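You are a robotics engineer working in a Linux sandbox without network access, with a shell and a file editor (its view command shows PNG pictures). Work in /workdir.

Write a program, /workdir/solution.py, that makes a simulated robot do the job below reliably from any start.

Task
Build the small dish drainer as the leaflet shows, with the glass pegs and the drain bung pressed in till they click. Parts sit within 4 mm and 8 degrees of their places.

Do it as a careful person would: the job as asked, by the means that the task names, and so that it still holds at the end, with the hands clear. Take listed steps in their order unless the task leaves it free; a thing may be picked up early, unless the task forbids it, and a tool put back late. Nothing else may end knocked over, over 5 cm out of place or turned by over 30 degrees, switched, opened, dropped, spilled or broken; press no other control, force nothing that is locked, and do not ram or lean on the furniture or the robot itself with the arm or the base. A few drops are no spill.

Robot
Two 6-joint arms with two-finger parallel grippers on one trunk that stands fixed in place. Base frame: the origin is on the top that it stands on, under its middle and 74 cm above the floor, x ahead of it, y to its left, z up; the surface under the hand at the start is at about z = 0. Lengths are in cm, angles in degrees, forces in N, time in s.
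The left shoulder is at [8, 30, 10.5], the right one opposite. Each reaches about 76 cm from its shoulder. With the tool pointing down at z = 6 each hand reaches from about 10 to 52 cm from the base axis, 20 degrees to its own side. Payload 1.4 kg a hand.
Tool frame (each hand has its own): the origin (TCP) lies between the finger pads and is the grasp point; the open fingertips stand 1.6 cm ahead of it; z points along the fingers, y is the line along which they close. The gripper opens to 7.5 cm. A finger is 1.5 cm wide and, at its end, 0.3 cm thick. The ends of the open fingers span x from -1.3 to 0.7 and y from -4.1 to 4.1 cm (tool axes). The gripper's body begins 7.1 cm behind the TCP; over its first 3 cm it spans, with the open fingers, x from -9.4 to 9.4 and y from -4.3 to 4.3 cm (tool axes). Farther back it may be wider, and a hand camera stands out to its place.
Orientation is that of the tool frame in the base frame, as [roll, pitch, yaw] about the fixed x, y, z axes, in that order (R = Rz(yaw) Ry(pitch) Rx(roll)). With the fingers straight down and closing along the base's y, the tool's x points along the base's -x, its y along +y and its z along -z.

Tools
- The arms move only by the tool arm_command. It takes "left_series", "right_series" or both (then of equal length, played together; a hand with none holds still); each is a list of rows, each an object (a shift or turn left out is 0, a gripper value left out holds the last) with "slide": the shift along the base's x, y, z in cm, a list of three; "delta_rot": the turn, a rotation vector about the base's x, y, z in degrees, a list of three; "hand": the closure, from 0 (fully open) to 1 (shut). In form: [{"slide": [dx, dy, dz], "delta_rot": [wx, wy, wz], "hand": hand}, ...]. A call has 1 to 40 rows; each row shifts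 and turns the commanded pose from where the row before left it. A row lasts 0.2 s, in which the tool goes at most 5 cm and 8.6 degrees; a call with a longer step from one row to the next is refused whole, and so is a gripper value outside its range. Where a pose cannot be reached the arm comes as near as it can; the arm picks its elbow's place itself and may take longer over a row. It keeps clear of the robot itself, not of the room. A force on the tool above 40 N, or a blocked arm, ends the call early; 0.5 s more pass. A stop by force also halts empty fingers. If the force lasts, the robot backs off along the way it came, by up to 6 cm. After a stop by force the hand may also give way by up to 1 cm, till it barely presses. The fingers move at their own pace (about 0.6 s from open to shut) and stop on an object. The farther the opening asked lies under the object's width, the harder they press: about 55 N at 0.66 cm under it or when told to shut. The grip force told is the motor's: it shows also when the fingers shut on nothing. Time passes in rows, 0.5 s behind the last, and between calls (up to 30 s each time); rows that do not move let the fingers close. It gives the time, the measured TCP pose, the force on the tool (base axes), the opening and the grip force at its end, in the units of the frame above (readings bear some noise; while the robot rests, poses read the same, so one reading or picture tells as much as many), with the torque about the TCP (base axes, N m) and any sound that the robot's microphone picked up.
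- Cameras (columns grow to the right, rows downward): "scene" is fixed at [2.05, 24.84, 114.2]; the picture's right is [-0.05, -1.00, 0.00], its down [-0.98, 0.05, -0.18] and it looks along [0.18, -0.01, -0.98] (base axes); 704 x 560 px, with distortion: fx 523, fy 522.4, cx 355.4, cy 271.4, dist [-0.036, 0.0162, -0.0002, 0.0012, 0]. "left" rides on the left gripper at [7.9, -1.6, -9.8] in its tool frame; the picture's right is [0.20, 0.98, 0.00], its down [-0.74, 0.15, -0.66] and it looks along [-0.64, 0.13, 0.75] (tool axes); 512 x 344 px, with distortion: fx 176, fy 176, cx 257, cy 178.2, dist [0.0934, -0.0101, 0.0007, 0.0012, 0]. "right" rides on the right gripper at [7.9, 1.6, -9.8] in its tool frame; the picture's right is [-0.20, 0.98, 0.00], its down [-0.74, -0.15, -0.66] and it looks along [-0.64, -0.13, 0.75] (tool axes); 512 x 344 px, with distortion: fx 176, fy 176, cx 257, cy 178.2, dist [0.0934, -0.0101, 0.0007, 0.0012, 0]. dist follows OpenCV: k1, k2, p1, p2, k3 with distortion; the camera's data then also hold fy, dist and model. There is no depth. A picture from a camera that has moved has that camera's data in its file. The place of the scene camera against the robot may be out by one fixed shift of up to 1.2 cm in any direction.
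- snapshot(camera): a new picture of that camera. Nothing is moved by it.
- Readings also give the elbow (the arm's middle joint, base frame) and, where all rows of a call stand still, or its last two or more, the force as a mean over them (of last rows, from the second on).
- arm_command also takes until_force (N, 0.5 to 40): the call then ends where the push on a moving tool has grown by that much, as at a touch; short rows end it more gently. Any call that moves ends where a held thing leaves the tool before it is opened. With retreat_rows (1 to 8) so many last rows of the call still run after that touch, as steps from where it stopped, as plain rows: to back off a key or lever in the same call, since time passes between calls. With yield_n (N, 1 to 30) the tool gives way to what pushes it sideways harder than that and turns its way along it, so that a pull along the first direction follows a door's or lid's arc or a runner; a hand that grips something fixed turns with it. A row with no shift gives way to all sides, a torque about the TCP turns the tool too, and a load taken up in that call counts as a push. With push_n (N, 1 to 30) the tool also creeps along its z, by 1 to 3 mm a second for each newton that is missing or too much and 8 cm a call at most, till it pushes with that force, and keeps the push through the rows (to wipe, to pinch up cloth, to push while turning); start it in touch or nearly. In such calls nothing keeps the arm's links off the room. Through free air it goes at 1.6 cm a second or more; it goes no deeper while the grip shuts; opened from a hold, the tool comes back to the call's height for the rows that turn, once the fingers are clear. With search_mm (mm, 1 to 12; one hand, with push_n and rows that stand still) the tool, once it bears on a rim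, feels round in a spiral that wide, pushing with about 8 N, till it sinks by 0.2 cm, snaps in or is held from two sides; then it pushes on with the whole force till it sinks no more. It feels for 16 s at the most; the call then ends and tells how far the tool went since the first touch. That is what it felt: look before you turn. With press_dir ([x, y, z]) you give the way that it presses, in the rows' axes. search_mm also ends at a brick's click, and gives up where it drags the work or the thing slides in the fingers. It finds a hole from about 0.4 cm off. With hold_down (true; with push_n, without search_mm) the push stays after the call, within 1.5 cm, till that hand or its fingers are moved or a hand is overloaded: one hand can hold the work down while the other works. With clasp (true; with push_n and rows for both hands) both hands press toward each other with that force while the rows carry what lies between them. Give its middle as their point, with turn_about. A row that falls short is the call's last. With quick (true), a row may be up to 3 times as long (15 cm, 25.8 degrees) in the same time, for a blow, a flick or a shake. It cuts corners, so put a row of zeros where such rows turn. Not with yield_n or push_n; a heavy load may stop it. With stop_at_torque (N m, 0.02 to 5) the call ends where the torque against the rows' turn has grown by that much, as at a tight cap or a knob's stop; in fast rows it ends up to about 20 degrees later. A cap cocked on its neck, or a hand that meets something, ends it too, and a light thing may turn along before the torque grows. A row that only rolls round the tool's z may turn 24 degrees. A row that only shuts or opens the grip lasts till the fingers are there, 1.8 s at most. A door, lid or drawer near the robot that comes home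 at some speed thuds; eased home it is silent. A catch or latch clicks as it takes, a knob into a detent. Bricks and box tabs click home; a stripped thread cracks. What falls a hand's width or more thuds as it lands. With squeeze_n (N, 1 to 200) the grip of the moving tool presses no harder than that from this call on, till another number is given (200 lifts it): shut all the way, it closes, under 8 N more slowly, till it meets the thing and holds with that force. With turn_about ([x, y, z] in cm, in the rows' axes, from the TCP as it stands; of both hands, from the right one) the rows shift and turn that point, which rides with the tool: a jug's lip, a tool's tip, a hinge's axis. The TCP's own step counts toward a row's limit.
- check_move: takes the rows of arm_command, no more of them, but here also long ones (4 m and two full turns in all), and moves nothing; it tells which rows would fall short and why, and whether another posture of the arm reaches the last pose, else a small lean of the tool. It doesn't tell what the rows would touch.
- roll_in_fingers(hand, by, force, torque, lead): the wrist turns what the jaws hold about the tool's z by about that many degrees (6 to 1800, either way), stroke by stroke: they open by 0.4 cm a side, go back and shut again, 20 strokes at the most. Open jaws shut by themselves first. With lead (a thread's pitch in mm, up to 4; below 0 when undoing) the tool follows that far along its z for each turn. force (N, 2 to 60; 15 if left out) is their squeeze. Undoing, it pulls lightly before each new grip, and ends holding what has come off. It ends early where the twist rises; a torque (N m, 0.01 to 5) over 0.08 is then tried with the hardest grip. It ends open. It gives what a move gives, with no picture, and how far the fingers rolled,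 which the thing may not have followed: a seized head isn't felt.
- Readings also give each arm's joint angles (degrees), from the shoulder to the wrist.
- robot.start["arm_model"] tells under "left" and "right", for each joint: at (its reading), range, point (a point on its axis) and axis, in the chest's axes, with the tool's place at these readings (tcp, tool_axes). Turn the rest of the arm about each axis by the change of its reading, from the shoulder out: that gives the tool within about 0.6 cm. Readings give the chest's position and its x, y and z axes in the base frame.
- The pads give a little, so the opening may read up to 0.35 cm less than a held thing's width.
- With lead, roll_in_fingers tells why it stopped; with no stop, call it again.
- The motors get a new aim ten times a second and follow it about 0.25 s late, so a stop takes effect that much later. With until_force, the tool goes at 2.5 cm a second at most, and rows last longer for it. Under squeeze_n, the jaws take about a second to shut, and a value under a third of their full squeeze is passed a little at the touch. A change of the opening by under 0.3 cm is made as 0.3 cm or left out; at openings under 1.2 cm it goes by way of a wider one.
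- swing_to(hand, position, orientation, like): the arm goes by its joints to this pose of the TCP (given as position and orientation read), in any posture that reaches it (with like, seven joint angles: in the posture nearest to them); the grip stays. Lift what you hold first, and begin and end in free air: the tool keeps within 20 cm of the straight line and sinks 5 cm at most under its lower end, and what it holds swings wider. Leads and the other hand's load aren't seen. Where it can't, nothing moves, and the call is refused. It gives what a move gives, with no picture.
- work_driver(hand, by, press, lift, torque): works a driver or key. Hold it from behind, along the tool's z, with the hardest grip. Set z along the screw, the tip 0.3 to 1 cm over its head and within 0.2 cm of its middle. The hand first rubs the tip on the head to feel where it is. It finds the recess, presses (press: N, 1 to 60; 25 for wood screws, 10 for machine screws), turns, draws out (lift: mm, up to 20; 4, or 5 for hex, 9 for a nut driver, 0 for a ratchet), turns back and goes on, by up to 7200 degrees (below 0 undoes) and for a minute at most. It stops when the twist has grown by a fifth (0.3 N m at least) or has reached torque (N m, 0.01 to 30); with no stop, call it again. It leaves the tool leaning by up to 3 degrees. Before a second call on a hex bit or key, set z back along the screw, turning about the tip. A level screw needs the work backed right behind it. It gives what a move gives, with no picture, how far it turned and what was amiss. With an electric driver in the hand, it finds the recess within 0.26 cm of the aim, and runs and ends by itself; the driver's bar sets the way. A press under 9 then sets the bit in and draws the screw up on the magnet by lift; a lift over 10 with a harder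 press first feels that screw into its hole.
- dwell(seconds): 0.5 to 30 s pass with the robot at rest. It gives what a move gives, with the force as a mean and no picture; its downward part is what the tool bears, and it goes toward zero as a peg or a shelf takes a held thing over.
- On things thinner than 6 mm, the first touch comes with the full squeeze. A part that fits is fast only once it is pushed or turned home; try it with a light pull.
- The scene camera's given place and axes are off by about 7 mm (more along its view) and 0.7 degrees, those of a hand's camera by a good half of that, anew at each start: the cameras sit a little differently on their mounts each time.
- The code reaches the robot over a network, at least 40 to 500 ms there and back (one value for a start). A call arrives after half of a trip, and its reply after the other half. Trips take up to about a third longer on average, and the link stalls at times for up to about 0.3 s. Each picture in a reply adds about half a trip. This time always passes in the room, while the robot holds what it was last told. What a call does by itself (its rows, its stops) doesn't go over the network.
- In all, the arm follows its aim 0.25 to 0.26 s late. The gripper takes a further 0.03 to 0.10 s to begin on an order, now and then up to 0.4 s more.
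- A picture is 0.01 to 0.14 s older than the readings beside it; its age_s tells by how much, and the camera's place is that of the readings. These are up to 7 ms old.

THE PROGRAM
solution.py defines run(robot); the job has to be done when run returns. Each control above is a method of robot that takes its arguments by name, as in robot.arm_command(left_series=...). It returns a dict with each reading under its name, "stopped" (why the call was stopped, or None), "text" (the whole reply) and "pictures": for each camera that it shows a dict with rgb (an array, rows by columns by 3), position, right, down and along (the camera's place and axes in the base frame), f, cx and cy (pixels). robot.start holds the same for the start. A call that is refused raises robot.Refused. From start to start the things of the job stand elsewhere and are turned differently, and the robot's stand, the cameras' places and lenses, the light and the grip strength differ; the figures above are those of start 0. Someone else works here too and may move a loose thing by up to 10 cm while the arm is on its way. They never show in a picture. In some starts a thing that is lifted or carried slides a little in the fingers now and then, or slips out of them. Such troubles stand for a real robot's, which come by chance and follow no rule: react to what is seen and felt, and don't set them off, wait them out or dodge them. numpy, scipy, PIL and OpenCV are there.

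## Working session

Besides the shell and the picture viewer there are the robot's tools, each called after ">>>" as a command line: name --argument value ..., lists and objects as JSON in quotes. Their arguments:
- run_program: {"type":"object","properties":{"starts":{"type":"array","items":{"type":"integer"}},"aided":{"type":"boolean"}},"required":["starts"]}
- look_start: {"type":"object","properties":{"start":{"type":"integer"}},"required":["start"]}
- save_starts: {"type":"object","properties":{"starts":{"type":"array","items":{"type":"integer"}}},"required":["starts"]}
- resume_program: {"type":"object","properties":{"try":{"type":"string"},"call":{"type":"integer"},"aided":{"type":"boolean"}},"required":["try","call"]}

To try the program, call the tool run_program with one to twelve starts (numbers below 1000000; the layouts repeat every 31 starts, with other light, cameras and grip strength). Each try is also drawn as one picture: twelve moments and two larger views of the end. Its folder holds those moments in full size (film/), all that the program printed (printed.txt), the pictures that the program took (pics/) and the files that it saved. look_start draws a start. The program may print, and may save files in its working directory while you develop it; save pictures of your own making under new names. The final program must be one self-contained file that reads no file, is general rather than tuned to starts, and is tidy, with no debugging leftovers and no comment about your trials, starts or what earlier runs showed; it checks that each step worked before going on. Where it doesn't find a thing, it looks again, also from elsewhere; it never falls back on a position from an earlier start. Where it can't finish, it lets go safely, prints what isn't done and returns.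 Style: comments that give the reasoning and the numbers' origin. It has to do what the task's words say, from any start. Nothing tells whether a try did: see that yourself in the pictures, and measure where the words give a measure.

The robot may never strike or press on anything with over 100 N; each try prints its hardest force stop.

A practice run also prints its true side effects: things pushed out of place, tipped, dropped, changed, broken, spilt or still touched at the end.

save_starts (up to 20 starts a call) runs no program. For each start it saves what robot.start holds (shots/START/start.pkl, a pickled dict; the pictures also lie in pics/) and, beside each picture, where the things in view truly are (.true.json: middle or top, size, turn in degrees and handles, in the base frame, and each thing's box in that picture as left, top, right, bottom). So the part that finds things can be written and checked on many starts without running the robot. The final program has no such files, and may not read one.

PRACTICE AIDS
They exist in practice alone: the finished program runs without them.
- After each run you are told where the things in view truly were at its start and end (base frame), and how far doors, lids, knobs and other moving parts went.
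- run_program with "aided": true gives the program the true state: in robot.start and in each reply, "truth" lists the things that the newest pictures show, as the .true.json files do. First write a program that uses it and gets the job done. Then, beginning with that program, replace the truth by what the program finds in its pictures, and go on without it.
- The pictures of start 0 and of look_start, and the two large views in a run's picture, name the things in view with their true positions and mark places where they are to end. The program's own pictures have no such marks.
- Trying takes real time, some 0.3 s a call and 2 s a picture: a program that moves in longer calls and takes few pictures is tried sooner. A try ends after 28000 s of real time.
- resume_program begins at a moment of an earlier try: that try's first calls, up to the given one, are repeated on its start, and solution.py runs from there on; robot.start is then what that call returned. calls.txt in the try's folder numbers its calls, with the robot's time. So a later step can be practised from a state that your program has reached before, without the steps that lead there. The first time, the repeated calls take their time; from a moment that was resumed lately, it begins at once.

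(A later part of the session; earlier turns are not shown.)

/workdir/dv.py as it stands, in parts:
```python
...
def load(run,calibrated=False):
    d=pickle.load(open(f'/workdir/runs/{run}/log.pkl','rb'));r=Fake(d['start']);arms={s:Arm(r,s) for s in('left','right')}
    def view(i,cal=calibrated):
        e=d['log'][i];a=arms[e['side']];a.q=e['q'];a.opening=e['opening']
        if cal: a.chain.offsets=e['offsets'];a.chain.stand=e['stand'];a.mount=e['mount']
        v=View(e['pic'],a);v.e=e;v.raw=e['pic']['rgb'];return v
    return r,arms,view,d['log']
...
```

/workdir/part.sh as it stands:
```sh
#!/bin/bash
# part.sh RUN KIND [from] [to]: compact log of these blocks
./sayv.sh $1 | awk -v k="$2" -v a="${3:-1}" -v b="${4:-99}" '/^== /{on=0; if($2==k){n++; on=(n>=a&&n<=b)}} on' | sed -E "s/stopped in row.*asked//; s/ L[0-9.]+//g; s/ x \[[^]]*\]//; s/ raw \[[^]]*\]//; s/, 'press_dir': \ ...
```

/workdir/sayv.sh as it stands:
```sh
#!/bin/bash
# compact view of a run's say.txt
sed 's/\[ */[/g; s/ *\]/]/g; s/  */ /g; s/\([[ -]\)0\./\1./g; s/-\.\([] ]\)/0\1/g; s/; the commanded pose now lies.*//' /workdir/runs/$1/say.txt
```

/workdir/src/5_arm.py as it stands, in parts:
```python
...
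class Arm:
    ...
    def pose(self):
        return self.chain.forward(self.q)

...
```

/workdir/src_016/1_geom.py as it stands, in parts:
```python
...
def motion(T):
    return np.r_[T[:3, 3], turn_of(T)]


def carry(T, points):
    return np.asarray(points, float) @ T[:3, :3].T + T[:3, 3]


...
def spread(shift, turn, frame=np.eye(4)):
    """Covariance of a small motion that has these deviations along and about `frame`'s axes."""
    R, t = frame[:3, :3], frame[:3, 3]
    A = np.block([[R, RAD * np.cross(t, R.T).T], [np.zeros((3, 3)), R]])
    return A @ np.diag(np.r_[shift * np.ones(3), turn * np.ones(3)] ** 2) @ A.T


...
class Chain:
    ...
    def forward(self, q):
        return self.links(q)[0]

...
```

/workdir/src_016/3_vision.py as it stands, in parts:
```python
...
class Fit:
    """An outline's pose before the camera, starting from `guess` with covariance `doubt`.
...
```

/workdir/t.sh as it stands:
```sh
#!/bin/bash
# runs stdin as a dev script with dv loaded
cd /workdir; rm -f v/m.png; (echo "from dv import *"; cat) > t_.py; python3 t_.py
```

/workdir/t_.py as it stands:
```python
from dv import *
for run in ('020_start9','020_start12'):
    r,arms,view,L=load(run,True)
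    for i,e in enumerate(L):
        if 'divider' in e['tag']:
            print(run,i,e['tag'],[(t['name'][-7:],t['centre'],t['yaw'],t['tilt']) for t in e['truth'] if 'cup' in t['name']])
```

```bash
cd /workdir && for a in "20 2" "9 7" "4 6" "30 4" "15 6" "3 1"; do set -- $a; echo "# $a"; ./part.sh 020_start$1 hoop $2 $2 | grep -E "PECK|DOWN|shut|push|placed|site|NOTE" | sed -E 's/ base.* off/ off/; s/ base.* site.*//; s/.* shut/ shut/;s/.* placed/ placed/' | cut -c1-100; done; ./t.sh <<'E'
for s,v0 in ((20,35),(9,75),(4,67),(30,52),(15,67),(3,27)):
    r,arms,view,L=load('020_start%d'%s,True);o=[]
    for i in range(v0,v0+16):
        e=L[i]
        if e['tag'].startswith('placed'):break
        if e['tag'].split()[0] in('shut','lifted','over','align'):
            a=arms[e['side']];a.chain.offsets=e['offsets'];a.chain.stand=e['stand'];T=a.chain.forward(e['q'])
            c=[t for t in e['truth'] if 'plate hoop' in t['name']];p=carry(T,(-4.5,0,3.5))
            if c:
                t=min(c,key=lambda t:norm(t['centre']-p));o.append('%d%s %s t%d'%(i,e['tag'][0],carry(inv(T),t['centre']).round(1),t['tilt']))
    print(s,' | '.join(o))
E
```

```text
# 20 2
 shut .5 [-.23 . .01 . -.28 .] axis [0 .11 -.99] [-46.65 30.25 75.02 72.59 92.58 42.56]
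 v39
 v40 off [-.34 -.34 3.74 -.33 .59 -.97]
 v41 off [. -.13 3.52 -.12 .47 .6]
 PECK [. .] [-.27 . 2.91 .19 .45 -.06] [-1.2 -1.3 -.8] .5
NOTE early 1.15
 PECK [. .] [.09 -.13 1.67 .35 -.27 -.35] [-2.3 -.9 .7] .5
 PECK [. .] [-.04 -.1 1.69 -.25 -.22 .18] [1.4 1.2 .6] .5
 v42 off [.25 .1 2.62 0 -.65 .21]
 PECK [. .04] [-.09 .02 1.63 -.19 .06 -.1] [-.8 -1. .2] .5
 PECK [.04 .04] [-.05 -.04 1.61 -.19 .15 -.1] [-2.5 -1.2 .5] .5
 PECK [.04 .04] [.12 .07 1.56 -.02 -.45 -.08] [-1.6 -.7 .2] .5
 v43 off [.38 .22 2.67 .12 -.94 -.08]
 PECK [. .08] [.16 .1 1.55 .3 -.11 -.06] [-2.1 -1.8 .5] .5
 PECK [. .08] [.06 .18 1.46 .1 -.17 -.19] [-.4 -.1 2.4] .5
 PECK [. .04] [-.11 .06 1.59 .4 -.12 .15] [-1.1 -1.5 -.7] .5
 v44 off [.25 .09 2.86 .59 -.45 -.04]
 PECK [.04 .] [.11 .1 .78 .21 -.03 .02] [.4 -.3 .5] .5
 DOWN [. .03 -.18 .21 -.13 .02]
 placed .68 88 [-.05 .07 .36 -.84 -.74 .23]
# 9 7
 shut .5 [.03 . .14 . .08 .] axis [-.01 .01 -1.] [-73.24 9.25 103.07 66.76 93.56 14.71]
 v79
 v80 off [-.12 .09 3.88 .38 .03 -.15]
 v81 off [-.18 -.17 3.3 -.95 .7 -.43]
 PECK [. .] [-.21 .09 3.22 .06 .13 .21] [1.5 .8 -.4] .5
NOTE early 1.43
 PECK [. .] [-.14 .03 1.64 .07 .04 .21] [.1 .1 -.8] .5
 PECK [. .] [-.03 .06 1.63 .27 -.16 .11] [-.8 .6 .6] .5
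 v82 off [.45 -.08 2.73 .12 -1. .06]
 PECK [.04 -.04] [-.09 -.05 1.66 -.1 -.01 .23] [1.3 -.4 1.1] .5
 PECK [.04 -.04] [-.07 -.06 1.66 -.11 -.01 .03] [-1.5 .8 -1.1] .5
 PECK [.08 .] [.02 .03 1.67 -.21 -.12 .03] [-1.5 -.1 -1.] .5
 v83 off [.39 -.01 2.65 -.19 -.8 .11]
 PECK [.08 -.08] [.03 -.06 1.63 -.06 -.04 .07] [-2.8 .3 .4] .5
 PECK [.12 .04] [.09 .01 1.64 -.06 -.14 .17] [-1.9 .5 -.5] .5
 PECK [.04 .16] [-.14 .09 1.66 -.07 .24 -.23] [1.9 -.4 .1] .5
 v84 off [.35 .05 2.55 -.15 -.63 -.1]
 PECK [.08 .16] [.04 .18 1.58 .03 -.05 -.03] [-1.7 .9 -.4] .5
 PECK [.08 -.16] [-.01 -.13 1.56 -.17 .16 .07] [1.4 -.9 2.1] .5
 PECK [.2 -.04] [.05 .04 1.6 -.07 -.04 .07] [1.8 .5 1.1] .5
 v85 off [.61 -.05 2.77 -.03 -.99 .25]
 PECK [.16 -.12] [.02 -.09 1.61 .07 .2 -.06] [1. .3 1.6] .5
 PECK [.2 -.08] [.31 -.03 .72 .16 -.4 -.16] [1.3 -1.1 .3] .5
 DOWN [.3 .04 -.15 .16 -.5 .03]
 placed .89 88 [-.03 .09 .16 -1.33 -.49 .01]
# 4 6
 shut .51 [-.21 . .2 . .44 .] axis [0 .02 -1.] [-70.53 15.9 95.07 66.02 92.98 6.08]
 v71
 v72 off [-.2 -.09 3.76 -.05 .09 -.35]
 v73 off [.01 -.04 3.42 .11 -.1 -.7]
 PECK [. .] [.03 -.16 2.34 .05 -.13 .01] [-3.6 1.2 -1.2] .51
NOTE early .55
 PECK [. .] [.1 .18 1.76 .06 .15 -.19] [-2.4 .5 -1.6] .51
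 PECK [. .] [.28 .03 1.64 .12 -.45 .01] [-1.2 1.1 -1.5] .51
 v74 off [-.08 .14 2.77 .3 .15 .03]
 PECK [. .] [-.04 -.07 1.53 -.36 .29 -.18] [-1.4 .2 -2.2] .51
 PECK [. -.04] [.22 .04 1.55 .08 -.34 .01] [-.9 -.6 -1.2] .51
 PECK [. -.04] [.03 .05 1.42 . -.04 .11] [2.1 .1 1.7] .51
 v75 off [-.21 .13 2.69 .02 .51 .07]
 PECK [.08 -.04] [-.2 -.05 1.28 .06 .23 .24] [-1.9 .5 -1.4] .51
 PECK [.04 -.04] [.02 -.13 1.27 -.17 .04 .44] [-1.1 -.1 .4] .51
 PECK [.04 -.04] [.18 .07 1.2 .13 -.07 .04] [1.6 -.1 -.6] .51
 v76 off [-.31 .2 2.93 .33 .7 .16]
 PECK [.04 -.04] [.09 .13 1.13 .17 -.33 -.24] [-.6 .5 -1.2] .51
 PECK [.08 -.04] [-.22 .07 .76 -.09 .37 .06] [-.9 .2 .5] .51
 DOWN [-.08 -.03 -.1 .11 .26 .36]
 placed .84 88 [-.05 .07 -.11 .31 .09 -.1]
# 30 4
 shut .5 [-.17 . .26 . .43 .] axis [-.01 .02 -1.] [-62.24 19.58 89.9 71.18 91.07 40.88]
 v56
 v57 off [-.17 -.21 3.91 -.2 .25 -.95]
 v58 off [-.01 -.02 3.33 .09 .15 .73]
 PECK [. .] [-.09 .03 2.19 -.04 -.13 .02] [-2. -.5 -1.3] .5
NOTE early .40
 PECK [.04 .] [.03 . 1.71 -.04 .07 .02] [-2.2 -.9 -.6] .5
 PECK [. -.04] [.03 -.1 1.63 -.25 -.13 .12] [-1.9 -.3 -2.2] .5
 v59 off [.31 .03 2.78 .03 -.49 .04]
 PECK [.04 .08] [-.01 .1 1.55 .1 .02 -.05] [-2.8 -1.3 -2.2] .5
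 PECK [-.08 -.08] [-.17 -.22 1.43 -.1 .11 -.16] [-.6 .7 -2.2] .5
 PECK [.12 .] [-.08 -.06 1.3 -.1 .21 -.06] [-.6 .1 -2.] .5
 v60 off [.24 .05 2.88 .05 -.24 -.11]
 PECK [.12 .04] [. .17 1.3 .11 .39 .] [-1.8 -.8 -1.4] .5
 PECK [.12 .] [.15 .05 .63 .1 -.11 0] [.2 -1.2 .7] .5
 DOWN [.13 .04 -.21 .1 -.21 .]
 placed .93 88 [-.03 -.07 -.31 .71 .16 .06]
# 15 6
 shut .5 [-.09 . -.15 . -.1 .] axis [0 .01 -1.] [-82.8 20.22 89.37 69.93 88.68 -1.87]
 v71
 v72 off [-.1 .08 3.81 -.18 .14 -.03]
 v73 off [.13 .03 3.28 .15 -.46 .94]
 PECK [. .] [-.18 -.02 2.17 -.05 .26 .38] [-1.8 -.5 -1.7] .49
NOTE early .39
 PECK [. .] [.11 -.05 1.68 -.13 -.16 -.02] [-2.6 -.6 -2.2] .49
 PECK [. .] [-.03 .01 1.56 .17 -.05 .08] [-1. .3 -.7] .49
 v74 off [-.26 .06 2.83 .14 .4 -.1]
 PECK [-.04 -.04] [.21 .1 1.59 -.11 -.4 .03] [-3.3 . -1.8] .49
 PECK [. .] [.38 .02 1.08 .21 -.8 .03] [.2 -.7 2.] .49
 PECK [. .] [-.06 -.05 .75 -.04 .09 -.16] [-.1 -1. .9] .49
 DOWN [-.02 .06 -.16 -.05 .19 -.26]
 placed .78 88 [-.05 -.08 .15 1.59 .41 .22]
# 3 1
 shut .51 [-.07 . .12 0 -.09 .] axis [.03 .22 -.98] [-47.33 35.38 66.39 67.75 97.96 35.55]
 v31
 v32 off [.33 .25 3.66 .04 -.47 -1.37]
 v33 off [-.11 .26 3.44 .37 -.17 .73]
 PECK [. .] [.05 -.05 1.36 -.07 .16 .14] [.7 -.6 -.4] .51
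 PECK [.04 .] [-.25 -.02 1.34 -.07 .06 -.16] [-2.7 -1.5 -1.5] .51
 PECK [. -.04] [-.01 .09 1.34 -.07 .16 -.16] [1.2 -.6 2.4] .51
 v34 off [-.23 -.09 2.82 -.47 .62 -.17]
 PECK [.04 .] [-.1 .05 1.33 -.18 .24 .02] [-1.2 -1.6 -2.] .51
 PECK [.04 .04] [.02 -.05 1.36 .02 .05 .18] [.3 -.7 .1] .51
 PECK [.08 .08] [.04 -.09 1.39 .31 -.25 .02] [-.5 -.2 .8] .51
 v35 off [-.14 -.22 2.52 .22 -.06 .02]
 PECK [-.12 -.08] [.29 .12 1.28 .09 .12 .11] [-1.1 -1.7 .6] .51
 PECK [-.08 -.08] [.21 .19 1.26 -.11 -.08 .05] [-.2 -.5 -.1] .51
 PECK [.08 .08] [0 -.11 1.28 -.11 .12 .15] [-.6 -.8 -.7] .51
 v36 off [-.32 -.29 2.8 -.39 .41 .02]
 PECK [-.08 -.08] [.13 .11 1.29 -.13 -.01 .06] [.5 .4 2.9] .51
 PECK [.12 .08] [-.14 -.09 .74 -.12 .19 .07] [.6 .8 .1] .51
 DOWN [-.1 .01 -.06 -.02 .19 -.06]
 placed .81 88 [. -.02 -.8 1.09 .52 .31]
20 37s [-4.6  1.2  3.8] t0 | 38l [-4.4  1.3  5.2] t4 | 39o [-3.   0.3  4.9] t7 | 40a [-2.9  0.3  5. ] t6 | 41a [-3.   0.2  5. ] t6 | 42a [-3.3  0.1  4.7] t1 | 43a [-3.2  0.1  4.7] t1 | 44a [-3.4  0.1  4.7] t0
9 77s [-4.7  0.3  3.5] t0 | 78l [-4.4  0.2  5. ] t1 | 79o [-4.4  0.5  4.9] t13 | 80a [-4.3  0.5  4.8] t2 | 81a [-4.3  0.6  4.8] t2 | 82a [-4.5  0.5  4.8] t1 | 83a [-4.5  0.5  4.8] t1 | 84a [-4.5  0.6  4.8] t1 | 85a [-4.5  0.6  4.7] t1
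4 69s [-5.4  0.   3.5] t0 | 70l [-5.5 -0.2  3.6] t0 | 71o [-5.4  1.   3.9] t5 | 72a [-5.4  1.2  3.8] t5 | 73a [-5.4  1.3  3.9] t5 | 74a [-5.5  1.2  3.7] t4 | 75a [-5.6  1.2  3.6] t2 | 76a [-5.7  1.3  3.5] t1
30 54s [-5.   0.7  3.6] t1 | 55l [-5.1  0.7  3.7] t0 | 56o [-3.9  0.1  3.6] t12 | 57a [-3.9  0.1  3.7] t5 | 58a [-3.9  0.2  3.7] t4 | 59a [-4.   0.1  3.7] t3 | 60a [-4.   0.1  3.4] t1
15 69s [-4.   0.2  3.3] t0 | 70l [-3.9  0.2  3.5] t3 | 71o [-4.3 -0.6  3.3] t11 | 72a [-4.3 -0.6  3.4] t4 | 73a [-4.2 -0.5  3.4] t5 | 74a [-4.3 -0.6  3.3] t2
3 29s [-3.7  0.3  4.2] t0 | 30l [-3.8  0.4  4.1] t1 | 31o [-3.4  0.4  3.9] t4 | 32a [-3.3  0.3  3.9] t1 | 33a [-3.4  0.2  3.9] t0 | 34a [-3.4  0.2  3.9] t1 | 35a [-3.4  0.2  3.9] t0 | 36a [-3.4  0.2  3.9] t1
```

```bash
cd /workdir && ./t.sh <<'E'
import os
res={}
for run in sorted(os.listdir('runs')):
    if run[:3]!='020': continue
    r,arms,view,L=load(run,True);cur=None
    for i,e in enumerate(L):
        t=e['tag'].split()
        if len(t)<2 or t[1]=='hoop' or t[0] not in('lifted','over','align') or len(e['fits'])<2: continue
        F=[f for f in e['fits'] if f['rows'] is e['fits'][-1]['rows']]
        if len(F)<2: continue
        v=view(i);G=F[0]['guess'];rows=F[0]['rows'];local=v.arm.mount@G;tool=inv(local)
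        D=spread((0.06,0.06,0.7),0.01)+spread(0.01,(0.3,4,0.3*(t[1] not in('peg','bung'))+.01),tool)
        f=Fit(v,rows,G,D)
        m=motion(local@inv(G)@f.pose@tool)
        z=carry(inv(G)@f.pose,tool[:3,3])[2]-tool[2,3]
        if t[0]=='lifted': cur=[];res.setdefault(t[1],[]).append((run[9:],i,cur))
        if cur is not None: cur.append((F[0]['share'],f.share,z,m[4]))
pickle.dump(res,open('held.pkl','wb'))
for k,R in res.items():
    print('##',k)
    for s,i,c in R:
        c=np.array(c)
        if k in('peg',) and abs(c[:,2]).max()<.2 and abs(c[:,3]).max()<1.5: continue
        print(s,i,' | '.join('%2d %+3d %+.2f %+.1f'%(100*a,100*(b-a),z,p) for a,b,z,p in c[:7]))
E
```

```text
## rail
0 14 78  +1 -0.05 -0.7 | 89  -1 -0.01 -0.7 | 92  +1 +0.02 -0.3 | 91  +0 +0.02 -0.3
0 22 92  -2 -0.01 -0.1 | 87  +0 -0.02 -0.7 | 92  +0 -0.01 -0.2 | 92  +0 -0.00 -0.3
12 14 83  +0 -0.03 -0.2 | 83  +0 -0.01 -0.2 | 91  +0 +0.02 +0.0 | 91  -2 +0.03 +0.0
12 22 88  +0 +0.02 +0.0 | 90  +0 -0.03 -0.7 | 96  -2 +0.00 -0.2 | 93  +1 +0.01 -0.0
15 14 95  +1 -0.02 -0.2 | 95  +1 -0.01 -0.1 | 96  +0 -0.01 -0.2 | 97  +0 -0.01 -0.2
15 22 96  +0 +0.00 +0.0 | 90  -1 -0.02 -0.2 | 100  -1 -0.04 -0.3 | 96  +1 -0.04 -0.3
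16 14 86  +0 -0.03 -0.6 | 84  +0 -0.03 -0.5 | 88  +0 +0.02 -0.1 | 90  +0 +0.02 -0.0
20 14 84  -1 -0.05 -0.6 | 82  +0 -0.01 -0.5 | 89  +0 +0.03 -0.2 | 89  +0 +0.04 +0.0
20 22 90  +0 -0.02 -0.2 | 75  +4 -0.30 -1.1 | 85  +0 -0.27 -0.8 | 83  +0 -0.26 -0.6
26 14 97  +0 +0.02 +0.1 | 94  +0 -0.02 -0.1 | 96  -1 +0.03 +0.2 | 96  -1 +0.04 +0.2
26 26 95  +0 -0.00 -0.0 | 92  +0 -0.01 -0.1 | 95  +0 +0.00 -0.0 | 96  +0 +0.00 -0.0
3 14 93  +0 +0.00 -0.4 | 89  -1 +0.00 -0.2 | 96  +0 +0.01 -0.4 | 97  -1 +0.01 -0.3
3 22 98  +0 +0.03 +0.2 | 82  -6 -0.04 -0.8 | 88  +0 -0.06 -0.2 | 93  +0 -0.07 -0.3
30 14 95  +1 -0.03 -0.2 | 89  +0 -0.01 -0.1 | 97  -1 -0.01 -0.1 | 97  -1 -0.00 -0.1
30 22 97  +0 +0.02 +0.1 | 44 +38 -0.21 -4.3 | 56 +39 -0.21 -4.5 | 55 +40 -0.21 -4.5 | 82 +13 -0.17 -2.8
4 14 96  +0 -0.03 -0.2 | 89  +0 +0.01 -0.1 | 98  +0 +0.02 -0.0 | 98  +0 +0.01 -0.0
4 22 100  +0 -0.01 -0.1 | 90  +0 -0.02 -0.3 | 100  +0 -0.02 -0.3 | 100  +0 -0.02 -0.3
8 14 93  +0 -0.01 -0.2 | 91  +0 -0.00 -0.3 | 94  +0 +0.03 -0.1 | 94  +0 +0.03 -0.1
8 22 87  +0 +0.01 -0.1 | 86  +0 -0.05 -0.6 | 93  -1 +0.04 +0.1 | 90  +1 -0.01 -0.3
9 14 88  +0 +0.01 +0.0 | 85  -2 -0.05 -0.4 | 93  +0 +0.04 +0.1 | 93  +0 +0.04 +0.1
9 22 96  +0 -0.03 -0.3 | 86  +0 -0.05 -0.4 | 96  +0 +0.05 +0.1 | 95  +2 +0.03 -0.0
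## cup
0 86 77  +0 +0.00 +0.0 | 72  +0 +0.01 +0.1 | 68  +0 -0.04 +0.3 | 64  +3 -0.05 +0.4
12 89 61  +0 -0.00 +0.1 | 49 +25 -0.46 -1.8 | 40 +35 -0.43 -1.6 | 44 +34 -0.43 -1.7
15 87 73  +0 -0.01 +0.1 | 64  +8 +0.15 -0.1 | 65  +0 -0.01 +0.3 | 66  +0 -0.00 +0.3
26 90 72  +0 -0.00 +0.0 | 68  +0 +0.02 -0.1 | 72  -2 -0.01 +0.1 | 75  +0 -0.01 +0.1 | 47 +27 +0.06 +2.9
3 90 70  +0 -0.00 +0.0 | 64  -1 -0.04 +0.2 | 72  +0 -0.02 +0.2 | 72  -2 -0.04 +0.3
30 89 67  +0 -0.01 +0.1 | 71  -1 +0.03 +0.1 | 66  +0 -0.01 +0.3 | 69  +2 -0.01 +0.3
4 89 77  +0 -0.00 +0.0 | 69  +0 -0.01 +0.1 | 71  +0 -0.03 +0.2 | 69  +0 -0.02 +0.2
8 91 75  +0 -0.00 +0.0
9 90 73  +0 -0.01 +0.1 | 66  +2 +0.15 -0.3 | 68  +0 +0.02 +0.1 | 68  +0 +0.01 +0.1
## divider
0 94 100  +0 -0.06 -0.1 | 86  -1 -0.00 -0.9 | 75  +3 +0.07 -1.9 | 73  -1 +0.12 -0.6 | 90  +1 +0.10 -0.0 | 82  +3 +0.10 -1.1 | 94  +0 +0.10 -0.9
12 97 98  -1 -0.32 +0.5 | 92  -3 +0.08 -0.9 | 98  +0 +0.09 -0.8 | 98  +0 +0.05 -0.2 | 98  -1 +0.02 -1.0 | 98  +1 +0.09 -0.9 | 100  -1 +0.02 -0.7
15 95 100  -1 -0.03 +0.5 | 84  +5 +0.23 -1.7 | 98  +0 +0.26 -2.1 | 94  +3 +0.15 -0.9 | 98  +1 +0.24 -0.4 | 98  +1 +0.15 -0.5
26 103 100  +0 +0.17 +0.2 | 100  +0 +0.03 +0.1 | 98  +0 -0.04 +0.4 | 100  +0 +0.03 +0.9
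3 98 98  +1 -0.03 +1.1 | 75  +3 +0.10 -0.9 | 81  +3 +0.04 +0.1 | 88  -1 +0.05 +0.2 | 92  +1 +0.14 +0.2
30 97 88  +1 -0.05 +0.3 | 96  +0 +0.16 -0.8 | 98  +1 +0.01 -1.2 | 84  +1 -0.00 -0.6
4 97 84  +0 -0.02 -0.0 | 81  -1 -0.02 -2.4 | 94  -1 +0.01 -1.5 | 96  -1 +0.02 -1.2
9 98 90  +2 -0.30 +1.5 | 82  +0 -0.07 -2.3 | 98  +0 +0.03 -0.6 | 88  +0 -0.01 -0.2 | 92  +3 -0.44 -2.2 | 94  +3 -0.47 -2.0 | 92  +5 -0.45 -2.0
## peg
0 113 90  +0 -0.22 +0.2 | 60 +16 -0.12 -1.2 | 86  +5 +0.04 +0.8 | 92  -1 +0.03 +0.2
0 129 87  +0 -0.23 -0.5 | 70  +5 -0.07 -1.3 | 91  -1 -0.04 +0.4 | 92  +1 -0.02 +0.2
12 131 90  +0 -0.89 -3.7 | 65  +7 -0.18 -0.6 | 86  -4 -0.14 -0.1 | 83  +1 -0.13 -0.6
12 147 87 +10 -0.27 -1.4 | 84 +10 -0.18 -0.9 | 96  +0 -0.09 +0.1 | 87  +8 -0.15 -0.6
15 129 94  +0 -0.17 +0.1 | 67 +12 -0.25 -1.0 | 91  +0 -0.06 +0.4 | 89  +1 -0.06 +0.5
26 119 82  +0 +0.77 +2.5 | 89  +4 +0.23 -0.4 | 89  +6 +0.24 -0.4 | 95  +0 +0.21 -0.5
26 140 89  +3 -0.14 +0.3 | 85  +0 -0.26 -0.3 | 91  +0 -0.07 +0.3 | 92  +0 -0.06 +0.4
3 135 92  +0 -0.06 +0.2 | 80  +1 -0.06 -0.1 | 87  +3 -0.29 -0.3 | 92  +0 -0.06 +0.4
4 105 96  +0 +0.04 -0.1 | 92  +0 -0.26 -1.1 | 92  -1 +0.05 -0.3 | 88  +0 +0.07 -0.3
4 129 86 +11 +0.04 +1.8 | 84  +9 +0.06 +1.6 | 75 +17 +0.05 +2.1 | 75 +17 +0.04 +2.1 | 75 +17 +0.06 +2.0 | 73 +20 +0.06 +2.1 | 79 +15 +0.07 +1.8
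## bung
0 137 100  +0 -0.04 -1.0 | 90  +0 -0.07 -0.4 | 55  +0 -0.02 -0.8 | 51  -3 +0.13 +4.0
15 143 100  +0 +0.01 -0.4 | 85  +0 -0.11 -1.0 | 80  -2 +0.01 -0.3 | 74  +0 +0.06 +0.1
26 150 100  +0 -0.16 -4.1 | 86  +9 -0.19 -4.6 | 90  -3 -0.11 -2.6 | 93  -3 -0.12 -2.9
3 151 100  +0 -0.12 -2.3 | 86 +13 -0.22 -3.6 | 82  +0 -0.07 -1.7 | 82  +0 -0.06 -1.3
30 137 100  +0 -0.07 -1.6 | 90  +0 -0.14 -2.9 | 90  +0 +0.00 +0.2 | 87  +0 +0.02 +0.4
4 140 100  +0 -0.09 -2.2 | 85  +6 -0.20 -4.0 | 79  +1 +0.56 -1.5 | 85  -3 -0.06 -1.2
```

```bash
cd /workdir && wc -l src/*.py && cat src/1_geom.py src/2_shapes.py
```

```text
  110 src/1_geom.py
  249 src/2_shapes.py
  179 src/3_vision.py
  192 src/4_scene.py
  136 src/5_arm.py
   70 src/6_calib.py
  115 src/7_plan.py
  419 src/8_job.py
   45 src/dev.py
 1515 total
import itertools

import cv2
import numpy as np
from numpy.linalg import inv, norm
from scipy.spatial import ConvexHull
from scipy.spatial.transform import Rotation

# ---------------------------------------------------------------------------------------------
# Poses: 4x4 matrices in cm. Small motions are six numbers: a shift and a turn in degrees.
# ---------------------------------------------------------------------------------------------

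X, Y, Z = np.eye(3)
RAD = np.pi / 180


def unit(v):
    return v / np.maximum(norm(v, axis=-1, keepdims=True), 1e-9)


def pose(shift=(0, 0, 0), turn=(0, 0, 0)):
    T = np.eye(4)
    T[:3, :3] = cv2.Rodrigues(RAD * np.array(turn, float))[0]
    T[:3, 3] = shift
    return T


def flat(x, y, yaw=0, z=0):
    return pose((x, y, z), yaw * Z)


def turn_of(R):
    return Rotation.from_matrix(R[:3, :3]).as_rotvec(degrees=True)


def yaw_of(T):
    return np.arctan2(T[1, 0], T[0, 0]) / RAD


def motion(T):
    return np.r_[T[:3, 3], turn_of(T)]


def carry(T, points):
    return np.asarray(points, float) @ T[:3, :3].T + T[:3, 3]


def shifted(T, shift):
    return pose(shift) @ T


def spread(shift, turn, frame=np.eye(4)):
    """Covariance of a small motion that has these deviations along and about `frame`'s axes."""
    R, t = frame[:3, :3], frame[:3, 3]
    A = np.block([[R, RAD * np.cross(t, R.T).T], [np.zeros((3, 3)), R]])
    return A @ np.diag(np.r_[shift * np.ones(3), turn * np.ones(3)] ** 2) @ A.T


def facing(yaw, lean=(0, 0, 0)):
    """Fingers down, the hand camera looking toward `yaw`; then turned by `lean` (base axes)."""
    return pose(turn=lean) @ pose(turn=yaw * Z) @ pose(turn=180 * Y)


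class Chain:
    """Kinematics from the arm's own description; `offsets` and `stand` correct it."""
    JOINTS = [0, 1, 3, 4, 5, 6]     # the third of the seven readings belongs to no joint
    MARGIN = 3                      # degrees kept from the stops, for corrections

    def __init__(self, model, chest):
        self.home, limits, points, axes = (np.array(model[key], float)[self.JOINTS]
                                           for key in ('at', 'range', 'point', 'axis'))
        self.low, self.high = limits.T
        self.points, self.axes = points + chest, unit(axes)
        self.tool = pose(np.add(model['tcp'], chest), turn_of(np.transpose(model['tool_axes'])))
        self.offsets, self.stand = np.zeros(6), np.eye(4)

    def links(self, q):
        """The tool's pose, and a point and the direction of each joint's axis."""
        T, points, axes = self.stand, [], []
        for point, axis, angle in zip(self.points, self.axes, q + self.offsets - self.home):
            points.append(carry(T, point))
            axes.append(T[:3, :3] @ axis)
            step = pose(turn=angle * axis)
            step[:3, 3] = point - carry(step, point)
            T = T @ step
        return T @ self.tool, np.array(points), np.array(axes)

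    def forward(self, q):
        return self.links(q)[0]

    def solve(self, goal, q=None, pivot=(0, 0, 0), margin=MARGIN):
        """Joints for `goal`, and how far they miss it. At a stop the tool leans about `pivot`."""
        if q is None:
            x, y, _ = goal[:3, 3] - self.points[0]
            q = np.r_[self.axes[0, 2] * np.arctan2(y, x) / RAD, self.home[1:]]
        low, high, aim = self.low + margin, self.high - margin, carry(goal, pivot)
        weight = 0.03               # cm that one degree is worth: the place comes first
        for _ in range(40):
            T, points, axes = self.links(q)
            at = carry(T, pivot)
            off = np.r_[aim - at, turn_of(goal[:3, :3] @ T[:3, :3].T)]
            J = np.vstack([RAD * np.cross(axes, at - points).T, weight * axes.T])
            error = off * np.repeat([1, weight], 3)
            for _ in range(2):
                step = np.linalg.solve(J.T @ J + 2e-5 * np.eye(6), J.T @ error)
                J = J * ~((q <= low) & (step < 0) | (q >= high) & (step > 0))
            if abs(step).max() < 0.005:
                break
            q = np.clip(q + step * min(1, 25 / abs(step).max()), low, high)
        return q, norm(off[:3]) + norm(off[3:]) / 5


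# ---------------------------------------------------------------------------------------------
# Shapes. Sizes were measured from hand-camera pictures of the kit. Every frame has its origin
# in the middle of the thing's underside and z up.
# ---------------------------------------------------------------------------------------------

# Colour weights whose sum over (inside - outside) is positive across an edge of that kind.
ANY = np.zeros(3)
LIGHT = np.ones(3) / 3
DARK = -LIGHT
WOOD = np.array([0.8, 0.0, -0.8])
TEAL = np.array([-1.5, 1.0, 0.5])
GREY = np.array([0.9, -3.0, 2.1])

POINT, TANGENT, FACE, BACK, KIND, RADIUS = (slice(k, k + 3) for k in range(0, 18, 3))


def spokes(count):
    angle = (np.arange(count) + 0.5) * 2 * np.pi / count
    return np.stack([np.cos(angle), np.sin(angle), 0 * angle], 1)


class Outline:
    """Short pieces of edge. Each has the thing's inside on its left, seen from outside.

    A piece shows only while its `face` looks toward the camera and its `back` away from it. With
    a `radius` it stands for the flank of a round bar that runs through its point.
    """

    def __init__(self):
        self.rows = np.zeros((0, 16))

    def add(self, points, tangent, kind, face=(0, 0, 0), back=(0, 0, 0), radius=0):
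        rows = np.zeros((len(points), 16))
        for column, value in zip((POINT, TANGENT, FACE, BACK, KIND, RADIUS),
                                 (points, tangent, face, back, kind, radius)):
            rows[:, column] = value
        self.rows = np.vstack([self.rows, rows])
        return self

    def line(self, a, b, kind, gap=0.5, **more):
        a, b = np.array(a, float), np.array(b, float)
        count = int(norm(b - a) / gap + 0.5) or 1
        along = (np.arange(count)[:, None] + 0.5) / count
        return self.add(a + along * (b - a), unit(b - a), kind, **more)

    def bar(self, a, b, radius, kind, gap=0.5):
        return self.line(a, b, kind, gap, radius=radius).line(b, a, kind, gap, radius=radius)

    def dome(self, centre, radius, kind, way, count=12):
        """The round end of an upright bar; `way` is 1 at its top and -1 at its foot."""
        out = spokes(count)
        return self.add(np.tile(centre, (count, 1)), np.cross(Z, out), kind, face=-way * out, radius=radius)

    def circle(self, centre, radius, kind, count=12, wall=0):
        out = spokes(count)
        return self.add(centre + radius * out, np.cross(Z, out), kind, face=wall * out)

    def rectangle(self, centre, half, kind, wall=0, corner=0.1, gap=0.5, radius=0):
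        """Level sides; `wall` 1 keeps those near the camera, -1 the far ones."""
        corners = np.array([[-1, -1, 0], [1, -1, 0], [1, 1, 0], [-1, 1, 0]]) * (*half, 0) + centre
        for a, b in zip(corners, np.roll(corners, -1, 0)):
            t = unit(b - a)
            self.line(a + corner * t, b - corner * t, kind, gap,
                      face=wall * np.cross(t, Z), radius=radius)
        return self

    def block(self, size, gap=0.7):
        """A wooden block: its foot and its lit top's edge in front, its top's edge behind."""
        *half, height = size
        self.rectangle(0 * Z, half, WOOD, 1, gap=gap)
        self.rectangle(height * Z, half, LIGHT, 1, gap=gap)
        return self.rectangle(height * Z, half, WOOD, -1, gap=gap)


def carry_rows(T, rows):
    rows = rows.copy()
    for column in (POINT, TANGENT, FACE, BACK):
        rows[:, column] = rows[:, column] @ T[:3, :3].T
    rows[:, POINT] += T[:3, 3]
    return rows


# Half length, half width and height.
TRAY = (20, 12, 2.3)
RAIL = (13.7, 1.1, 1.8)
HOOP = (4.8, 0.3, 9.4)
CUP = (2.8, 5.5, 8.5)
DIVIDER = (2.45, 0.2, 10.5)
PEG = (0.8, 0.8, 10.6)
BUNG = (1.4, 1.4, 2.5)
HOOP_STAND = (11.7, 5.8, 3.0)
DIVIDER_STAND = (3.03, 2.52, 2.04)
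PEG_STAND = (4.5, 4.5, 1.5)

FLOOR = 0.8                                     # the tray's floor
PINS = [(x, y, 2.1) for x in (-17.1, 8.1) for y in (0, 9)]
SOCKETS = [(x, -7.5, 2.08) for x in (-15.5, -8, -0.5, 7)]
RING = (15, -7.5, 1.48)
FRAME = (15, 4.5, 1.88)
HOLES = 3.4 * np.arange(-3, 4)                  # along a rail, and along the hoops' stand
LEG, BAR, WIRE = 4.5, 9.1, 0.26                 # a hoop: half its span, its bar's height, its radius


def tray_outline():
    edges = Outline()
    edges.rectangle(1.68 * Z, (19.75, 11.75), GREY, -1, corner=1.5, gap=0.8, radius=0.25)
    edges.rectangle(0.8 * Z, (20, 11.95), GREY, 1, corner=1.5, gap=0.8)
    for pin in PINS:
        edges.circle(pin, 0.38, LIGHT, 10)
    for socket in SOCKETS:
        edges.circle(socket - 0.06 * Z, 0.52, DARK, 12).circle(socket, 1.0, LIGHT, 18)
    edges.circle(RING, 1.48, LIGHT, 22).circle(RING - 0.06 * Z, 1.05, DARK, 16)
    edges.rectangle(FRAME, (3.18, 5.86), LIGHT, 1, gap=0.6)
    return edges.rectangle(FRAME, (2.91, 5.59), DARK, -1, gap=0.6)


def rail_outline():
    edges = Outline().block(np.add(RAIL, (0.03, 0.03, 0)), 0.5)
    for x in HOLES:
        edges.circle((x, 0, RAIL[2] - 0.07), 0.3, DARK)
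    for x in (-12.6, 12.6):
        edges.circle((x, 0, RAIL[2] - 0.07), 0.41, DARK)
    return edges


def hoop_outline():
    """Two legs, shoulders of 1.5 cm radius and a level bar."""
    edges, angle = Outline(), np.linspace(0, np.pi / 2, 5)
    half = np.c_[np.r_[LEG, LEG - 1.5 + 1.5 * np.cos(angle)], np.zeros(6),
                 np.r_[0, BAR - 1.5 + 1.5 * np.sin(angle)]]
    path = np.vstack([half, half[::-1] * (-1, 1, 1)])
    for a, b in zip(path, path[1:]):
        edges.bar(a, b, WIRE, ANY)
    for x in (-LEG, LEG):
        edges.dome((x, 0, WIRE), WIRE, ANY, -1, 8)
    return edges


def cup_outline():
    """The rim inside and out, the foot, and the four rounded corners."""
    edges, top = Outline(), CUP[2] * Z
    edges.rectangle(top, (2.79, 5.48), LIGHT, -1, corner=0.8, gap=0.4)
    edges.rectangle(top, (2.48, 5.18), DARK, corner=0.7, gap=0.4)
    edges.rectangle(0.1 * Z, (2.72, 5.39), LIGHT, 1, corner=0.8, gap=0.3)
    for x, y in itertools.product((-1, 1), repeat=2):
        ends = np.array([(2.19 * x, 4.84 * y, 0.6), (2.19 * x, 4.84 * y, 8)])
        edges.line(*ends[::x * y], LIGHT, face=x * X, back=y * Y, radius=0.63)
        edges.line(*ends[::-x * y], LIGHT, face=y * Y, back=x * X, radius=0.63)
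    return edges


def divider_outline():
    """A plate with bevelled upper corners. An edge is on its silhouette where one of the edge's
    two faces shows and the other does not."""
    edges, rim = Outline(), np.array([(2.42, 0, 0), (2.42, 0, 9.5), (1.82, 0, 10.47)])
    rim = np.vstack([rim, rim[::-1] * (-1, 1, 1)])
    for side, (start, end) in itertools.product((-1, 1), zip(rim, np.roll(rim, -1, 0))):
        narrow = np.cross(Y, unit(end - start))
        ends = np.array([start, end]) + side * DIVIDER[1] * Y
        edges.line(*ends[::-side], TEAL, 0.4, face=side * Y, back=narrow)
        edges.line(*ends[::side], TEAL, 0.4, face=narrow, back=side * Y)
    return edges


def peg_outline():
    """A tapering shaft with a round head, on a thinner stub."""
    edges = Outline().bar(0.2 * Z, 0.6 * Z, 0.55, TEAL, 0.2)
    for z in np.arange(1.6, 9.5):
        edges.bar(z * Z, (z + 1) * Z, 0.815 - 0.0125 * z, TEAL, 0.35)
    edges.circle(0 * Z, 0.47, TEAL, 14, wall=1).circle(1.28 * Z, 0.75, TEAL, 20, wall=1)
    return edges.dome(9.85 * Z, 0.68, TEAL, 1, 20)


def bung_outline():
    """Only the silhouette shows. Seen aslant, the knob takes over from the flange's far side."""
    edges, out = Outline().circle(0.95 * Z, 1.37, DARK, 48, wall=1), spokes(48)
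    edges.add(1.25 * Z + 1.37 * out, np.cross(Z, out), DARK, face=out + 0.65 * Z, back=out)
    out = spokes(24)
    return edges.add(2.5 * Z + 0.71 * out, np.cross(Z, out), DARK, face=-out - 0.4 * Z)


def box(size, x=0, y=0, z=0):
    """Middle and half widths of a box that stands at this place."""
    a, b, height = size
    return np.array([(x, y, z + height / 2), (a, b, height / 2)])


def sheet(a, b, z, gap=1.0):
    """Points over a level rectangle with these half widths."""
    xs, ys = (np.linspace(-h, h, 1 + int(2 * h / gap + 0.9)) for h in (a, b))
    return np.array([(x, y, z) for x in xs for y in ys])


def border(a, b, z, gap=1.0):
    points = sheet(a, b, z, gap)
    return points[(abs(points[:, :2]) > (a - 0.01, b - 0.01)).any(1)]


class Kind:
    """What a thing is like: its edges, its bulk, and patches (points, colour, weight) by which it
    is first found. It looks the same after a turn by `repeat` degrees."""

    def __init__(self, name, outline, boxes, patches=(), repeat=180):
        self.name, self.outline, self.boxes = name, outline, boxes
        self.patches, self.repeat = patches, repeat
        a, b, self.top = np.max([middle + half for middle, half in boxes], axis=0)
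        self.feet = np.array(list(itertools.product((-a, a), (-b, b), [0])))


PEG_SEATS = [flat(x, y, z=0.3) for x in (-2.8, 2.8) for y in (-2.8, 2.8)]

tray_kind = Kind('base', tray_outline(), [box((20, 12, FLOOR))]
                 + [box((20, 0.25, 1.95), y=y) for y in (-11.75, 11.75)]
                 + [box((0.25, 12, 1.95), x=x) for x in (-19.75, 19.75)]
                 + [box((0.14, 5.86, FRAME[2]), FRAME[0] + x, FRAME[1]) for x in (-3.05, 3.05)]
                 + [box((3.18, 0.14, FRAME[2]), FRAME[0], FRAME[1] + y) for y in (-5.73, 5.73)],
                 [(border(19, 11, 1.5), 'tray', 1), (sheet(16, 8, 1.5, 3), 'tray', 0.5),
                  (border(21.5, 13.5, 1.5), 'tray', -1)])
rail_kind = Kind('rail', rail_outline(), [box(RAIL)],
                 [(sheet(13, 0.5, 1.5), 'rail', 0.6), (border(14.5, 2.5, 1.5), 'rail', -0.6),
                  (np.outer((-13.2, 13.2), X) + 1.5 * Z, 'rail', 0.3),
                  (np.outer((-14.7, 14.7), X) + 1.5 * Z, 'rail', -0.3)])
hoop_kind = Kind('hoop', hoop_outline(), [box((0.3, 0.3, 9.1), x) for x in (-LEG, LEG)]
                 + [box((4.5, 0.3, 0.8), z=8.6)])
cup_kind = Kind('cup', cup_outline(), [box((2.8, 5.5, 0.25))]
                + [box((0.13, 5.5, 8.5), x) for x in (-2.67, 2.67)]
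                + [box((2.8, 0.13, 8.5), y=y) for y in (-5.37, 5.37)],
                [(sheet(2.4, 5.1, 8), 'white', 0.5), (sheet(2.4, 5.1, 0.5), 'white', 0.5),
                 (border(4, 6.7, 0), 'table', 0.4), (border(4, 6.7, 8), 'white', -0.5)])
divider_kind = Kind('divider', divider_outline(), [box(DIVIDER)],
                    [(np.vstack([sheet(2, 0, z) for z in (3.5, 6.5, 9.5)]), 'teal', 1)])
peg_kind = Kind('peg', peg_outline(), [box(PEG)], [(np.outer((3, 6, 9), Z), 'teal', 0.3)], repeat=1)
bung_kind = Kind('bung', bung_outline(), [box((1.4, 1.4, 1.25)), box((0.7, 0.7, 2.5))],
                 [(sheet(0.7, 0.7, 1.2, 0.5), 'black', 1), (border(2.3, 2.3, 1.2), 'black', -1.5),
                  (border(2.3, 2.3, 0), 'table', 0.3)], repeat=1)
hoop_stand_kind = Kind('hoop stand', Outline().block(HOOP_STAND), [box(HOOP_STAND)],
                       [(border(11.1, 5.3, 3), 'wood', 1), (sheet(9, 3, 3, 2), 'wood', 0.3),
                        (border(13, 7.1, 3), 'wood', -0.8)])
divider_stand_kind = Kind('divider stand', Outline().block(DIVIDER_STAND, 0.4), [box(DIVIDER_STAND)],
                          [(border(2.5, 1.8, 2), 'wood', 0.6), (border(4.3, 3.6, 2), 'wood', -0.5)])
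peg_stand_kind = Kind('peg stand', Outline().block(PEG_STAND, 0.5), [box(PEG_STAND)],
                      [(border(4, 4, 1.5), 'wood', 1), (sheet(2, 2, 1.5), 'wood', 0.6),
                       (border(5.7, 5.7, 1.5), 'wood', -1)], repeat=90)

# The robot's own feet, which the hand has to keep away from.
mast_kind = Kind('mast', Outline(), [box((4.6, 4.6, 4)), box((3.2, 3.2, 25))])
shoulder_kind = Kind('shoulder', Outline(), [box((3.6, 10, 1)), box((4, 4, 15))])
```

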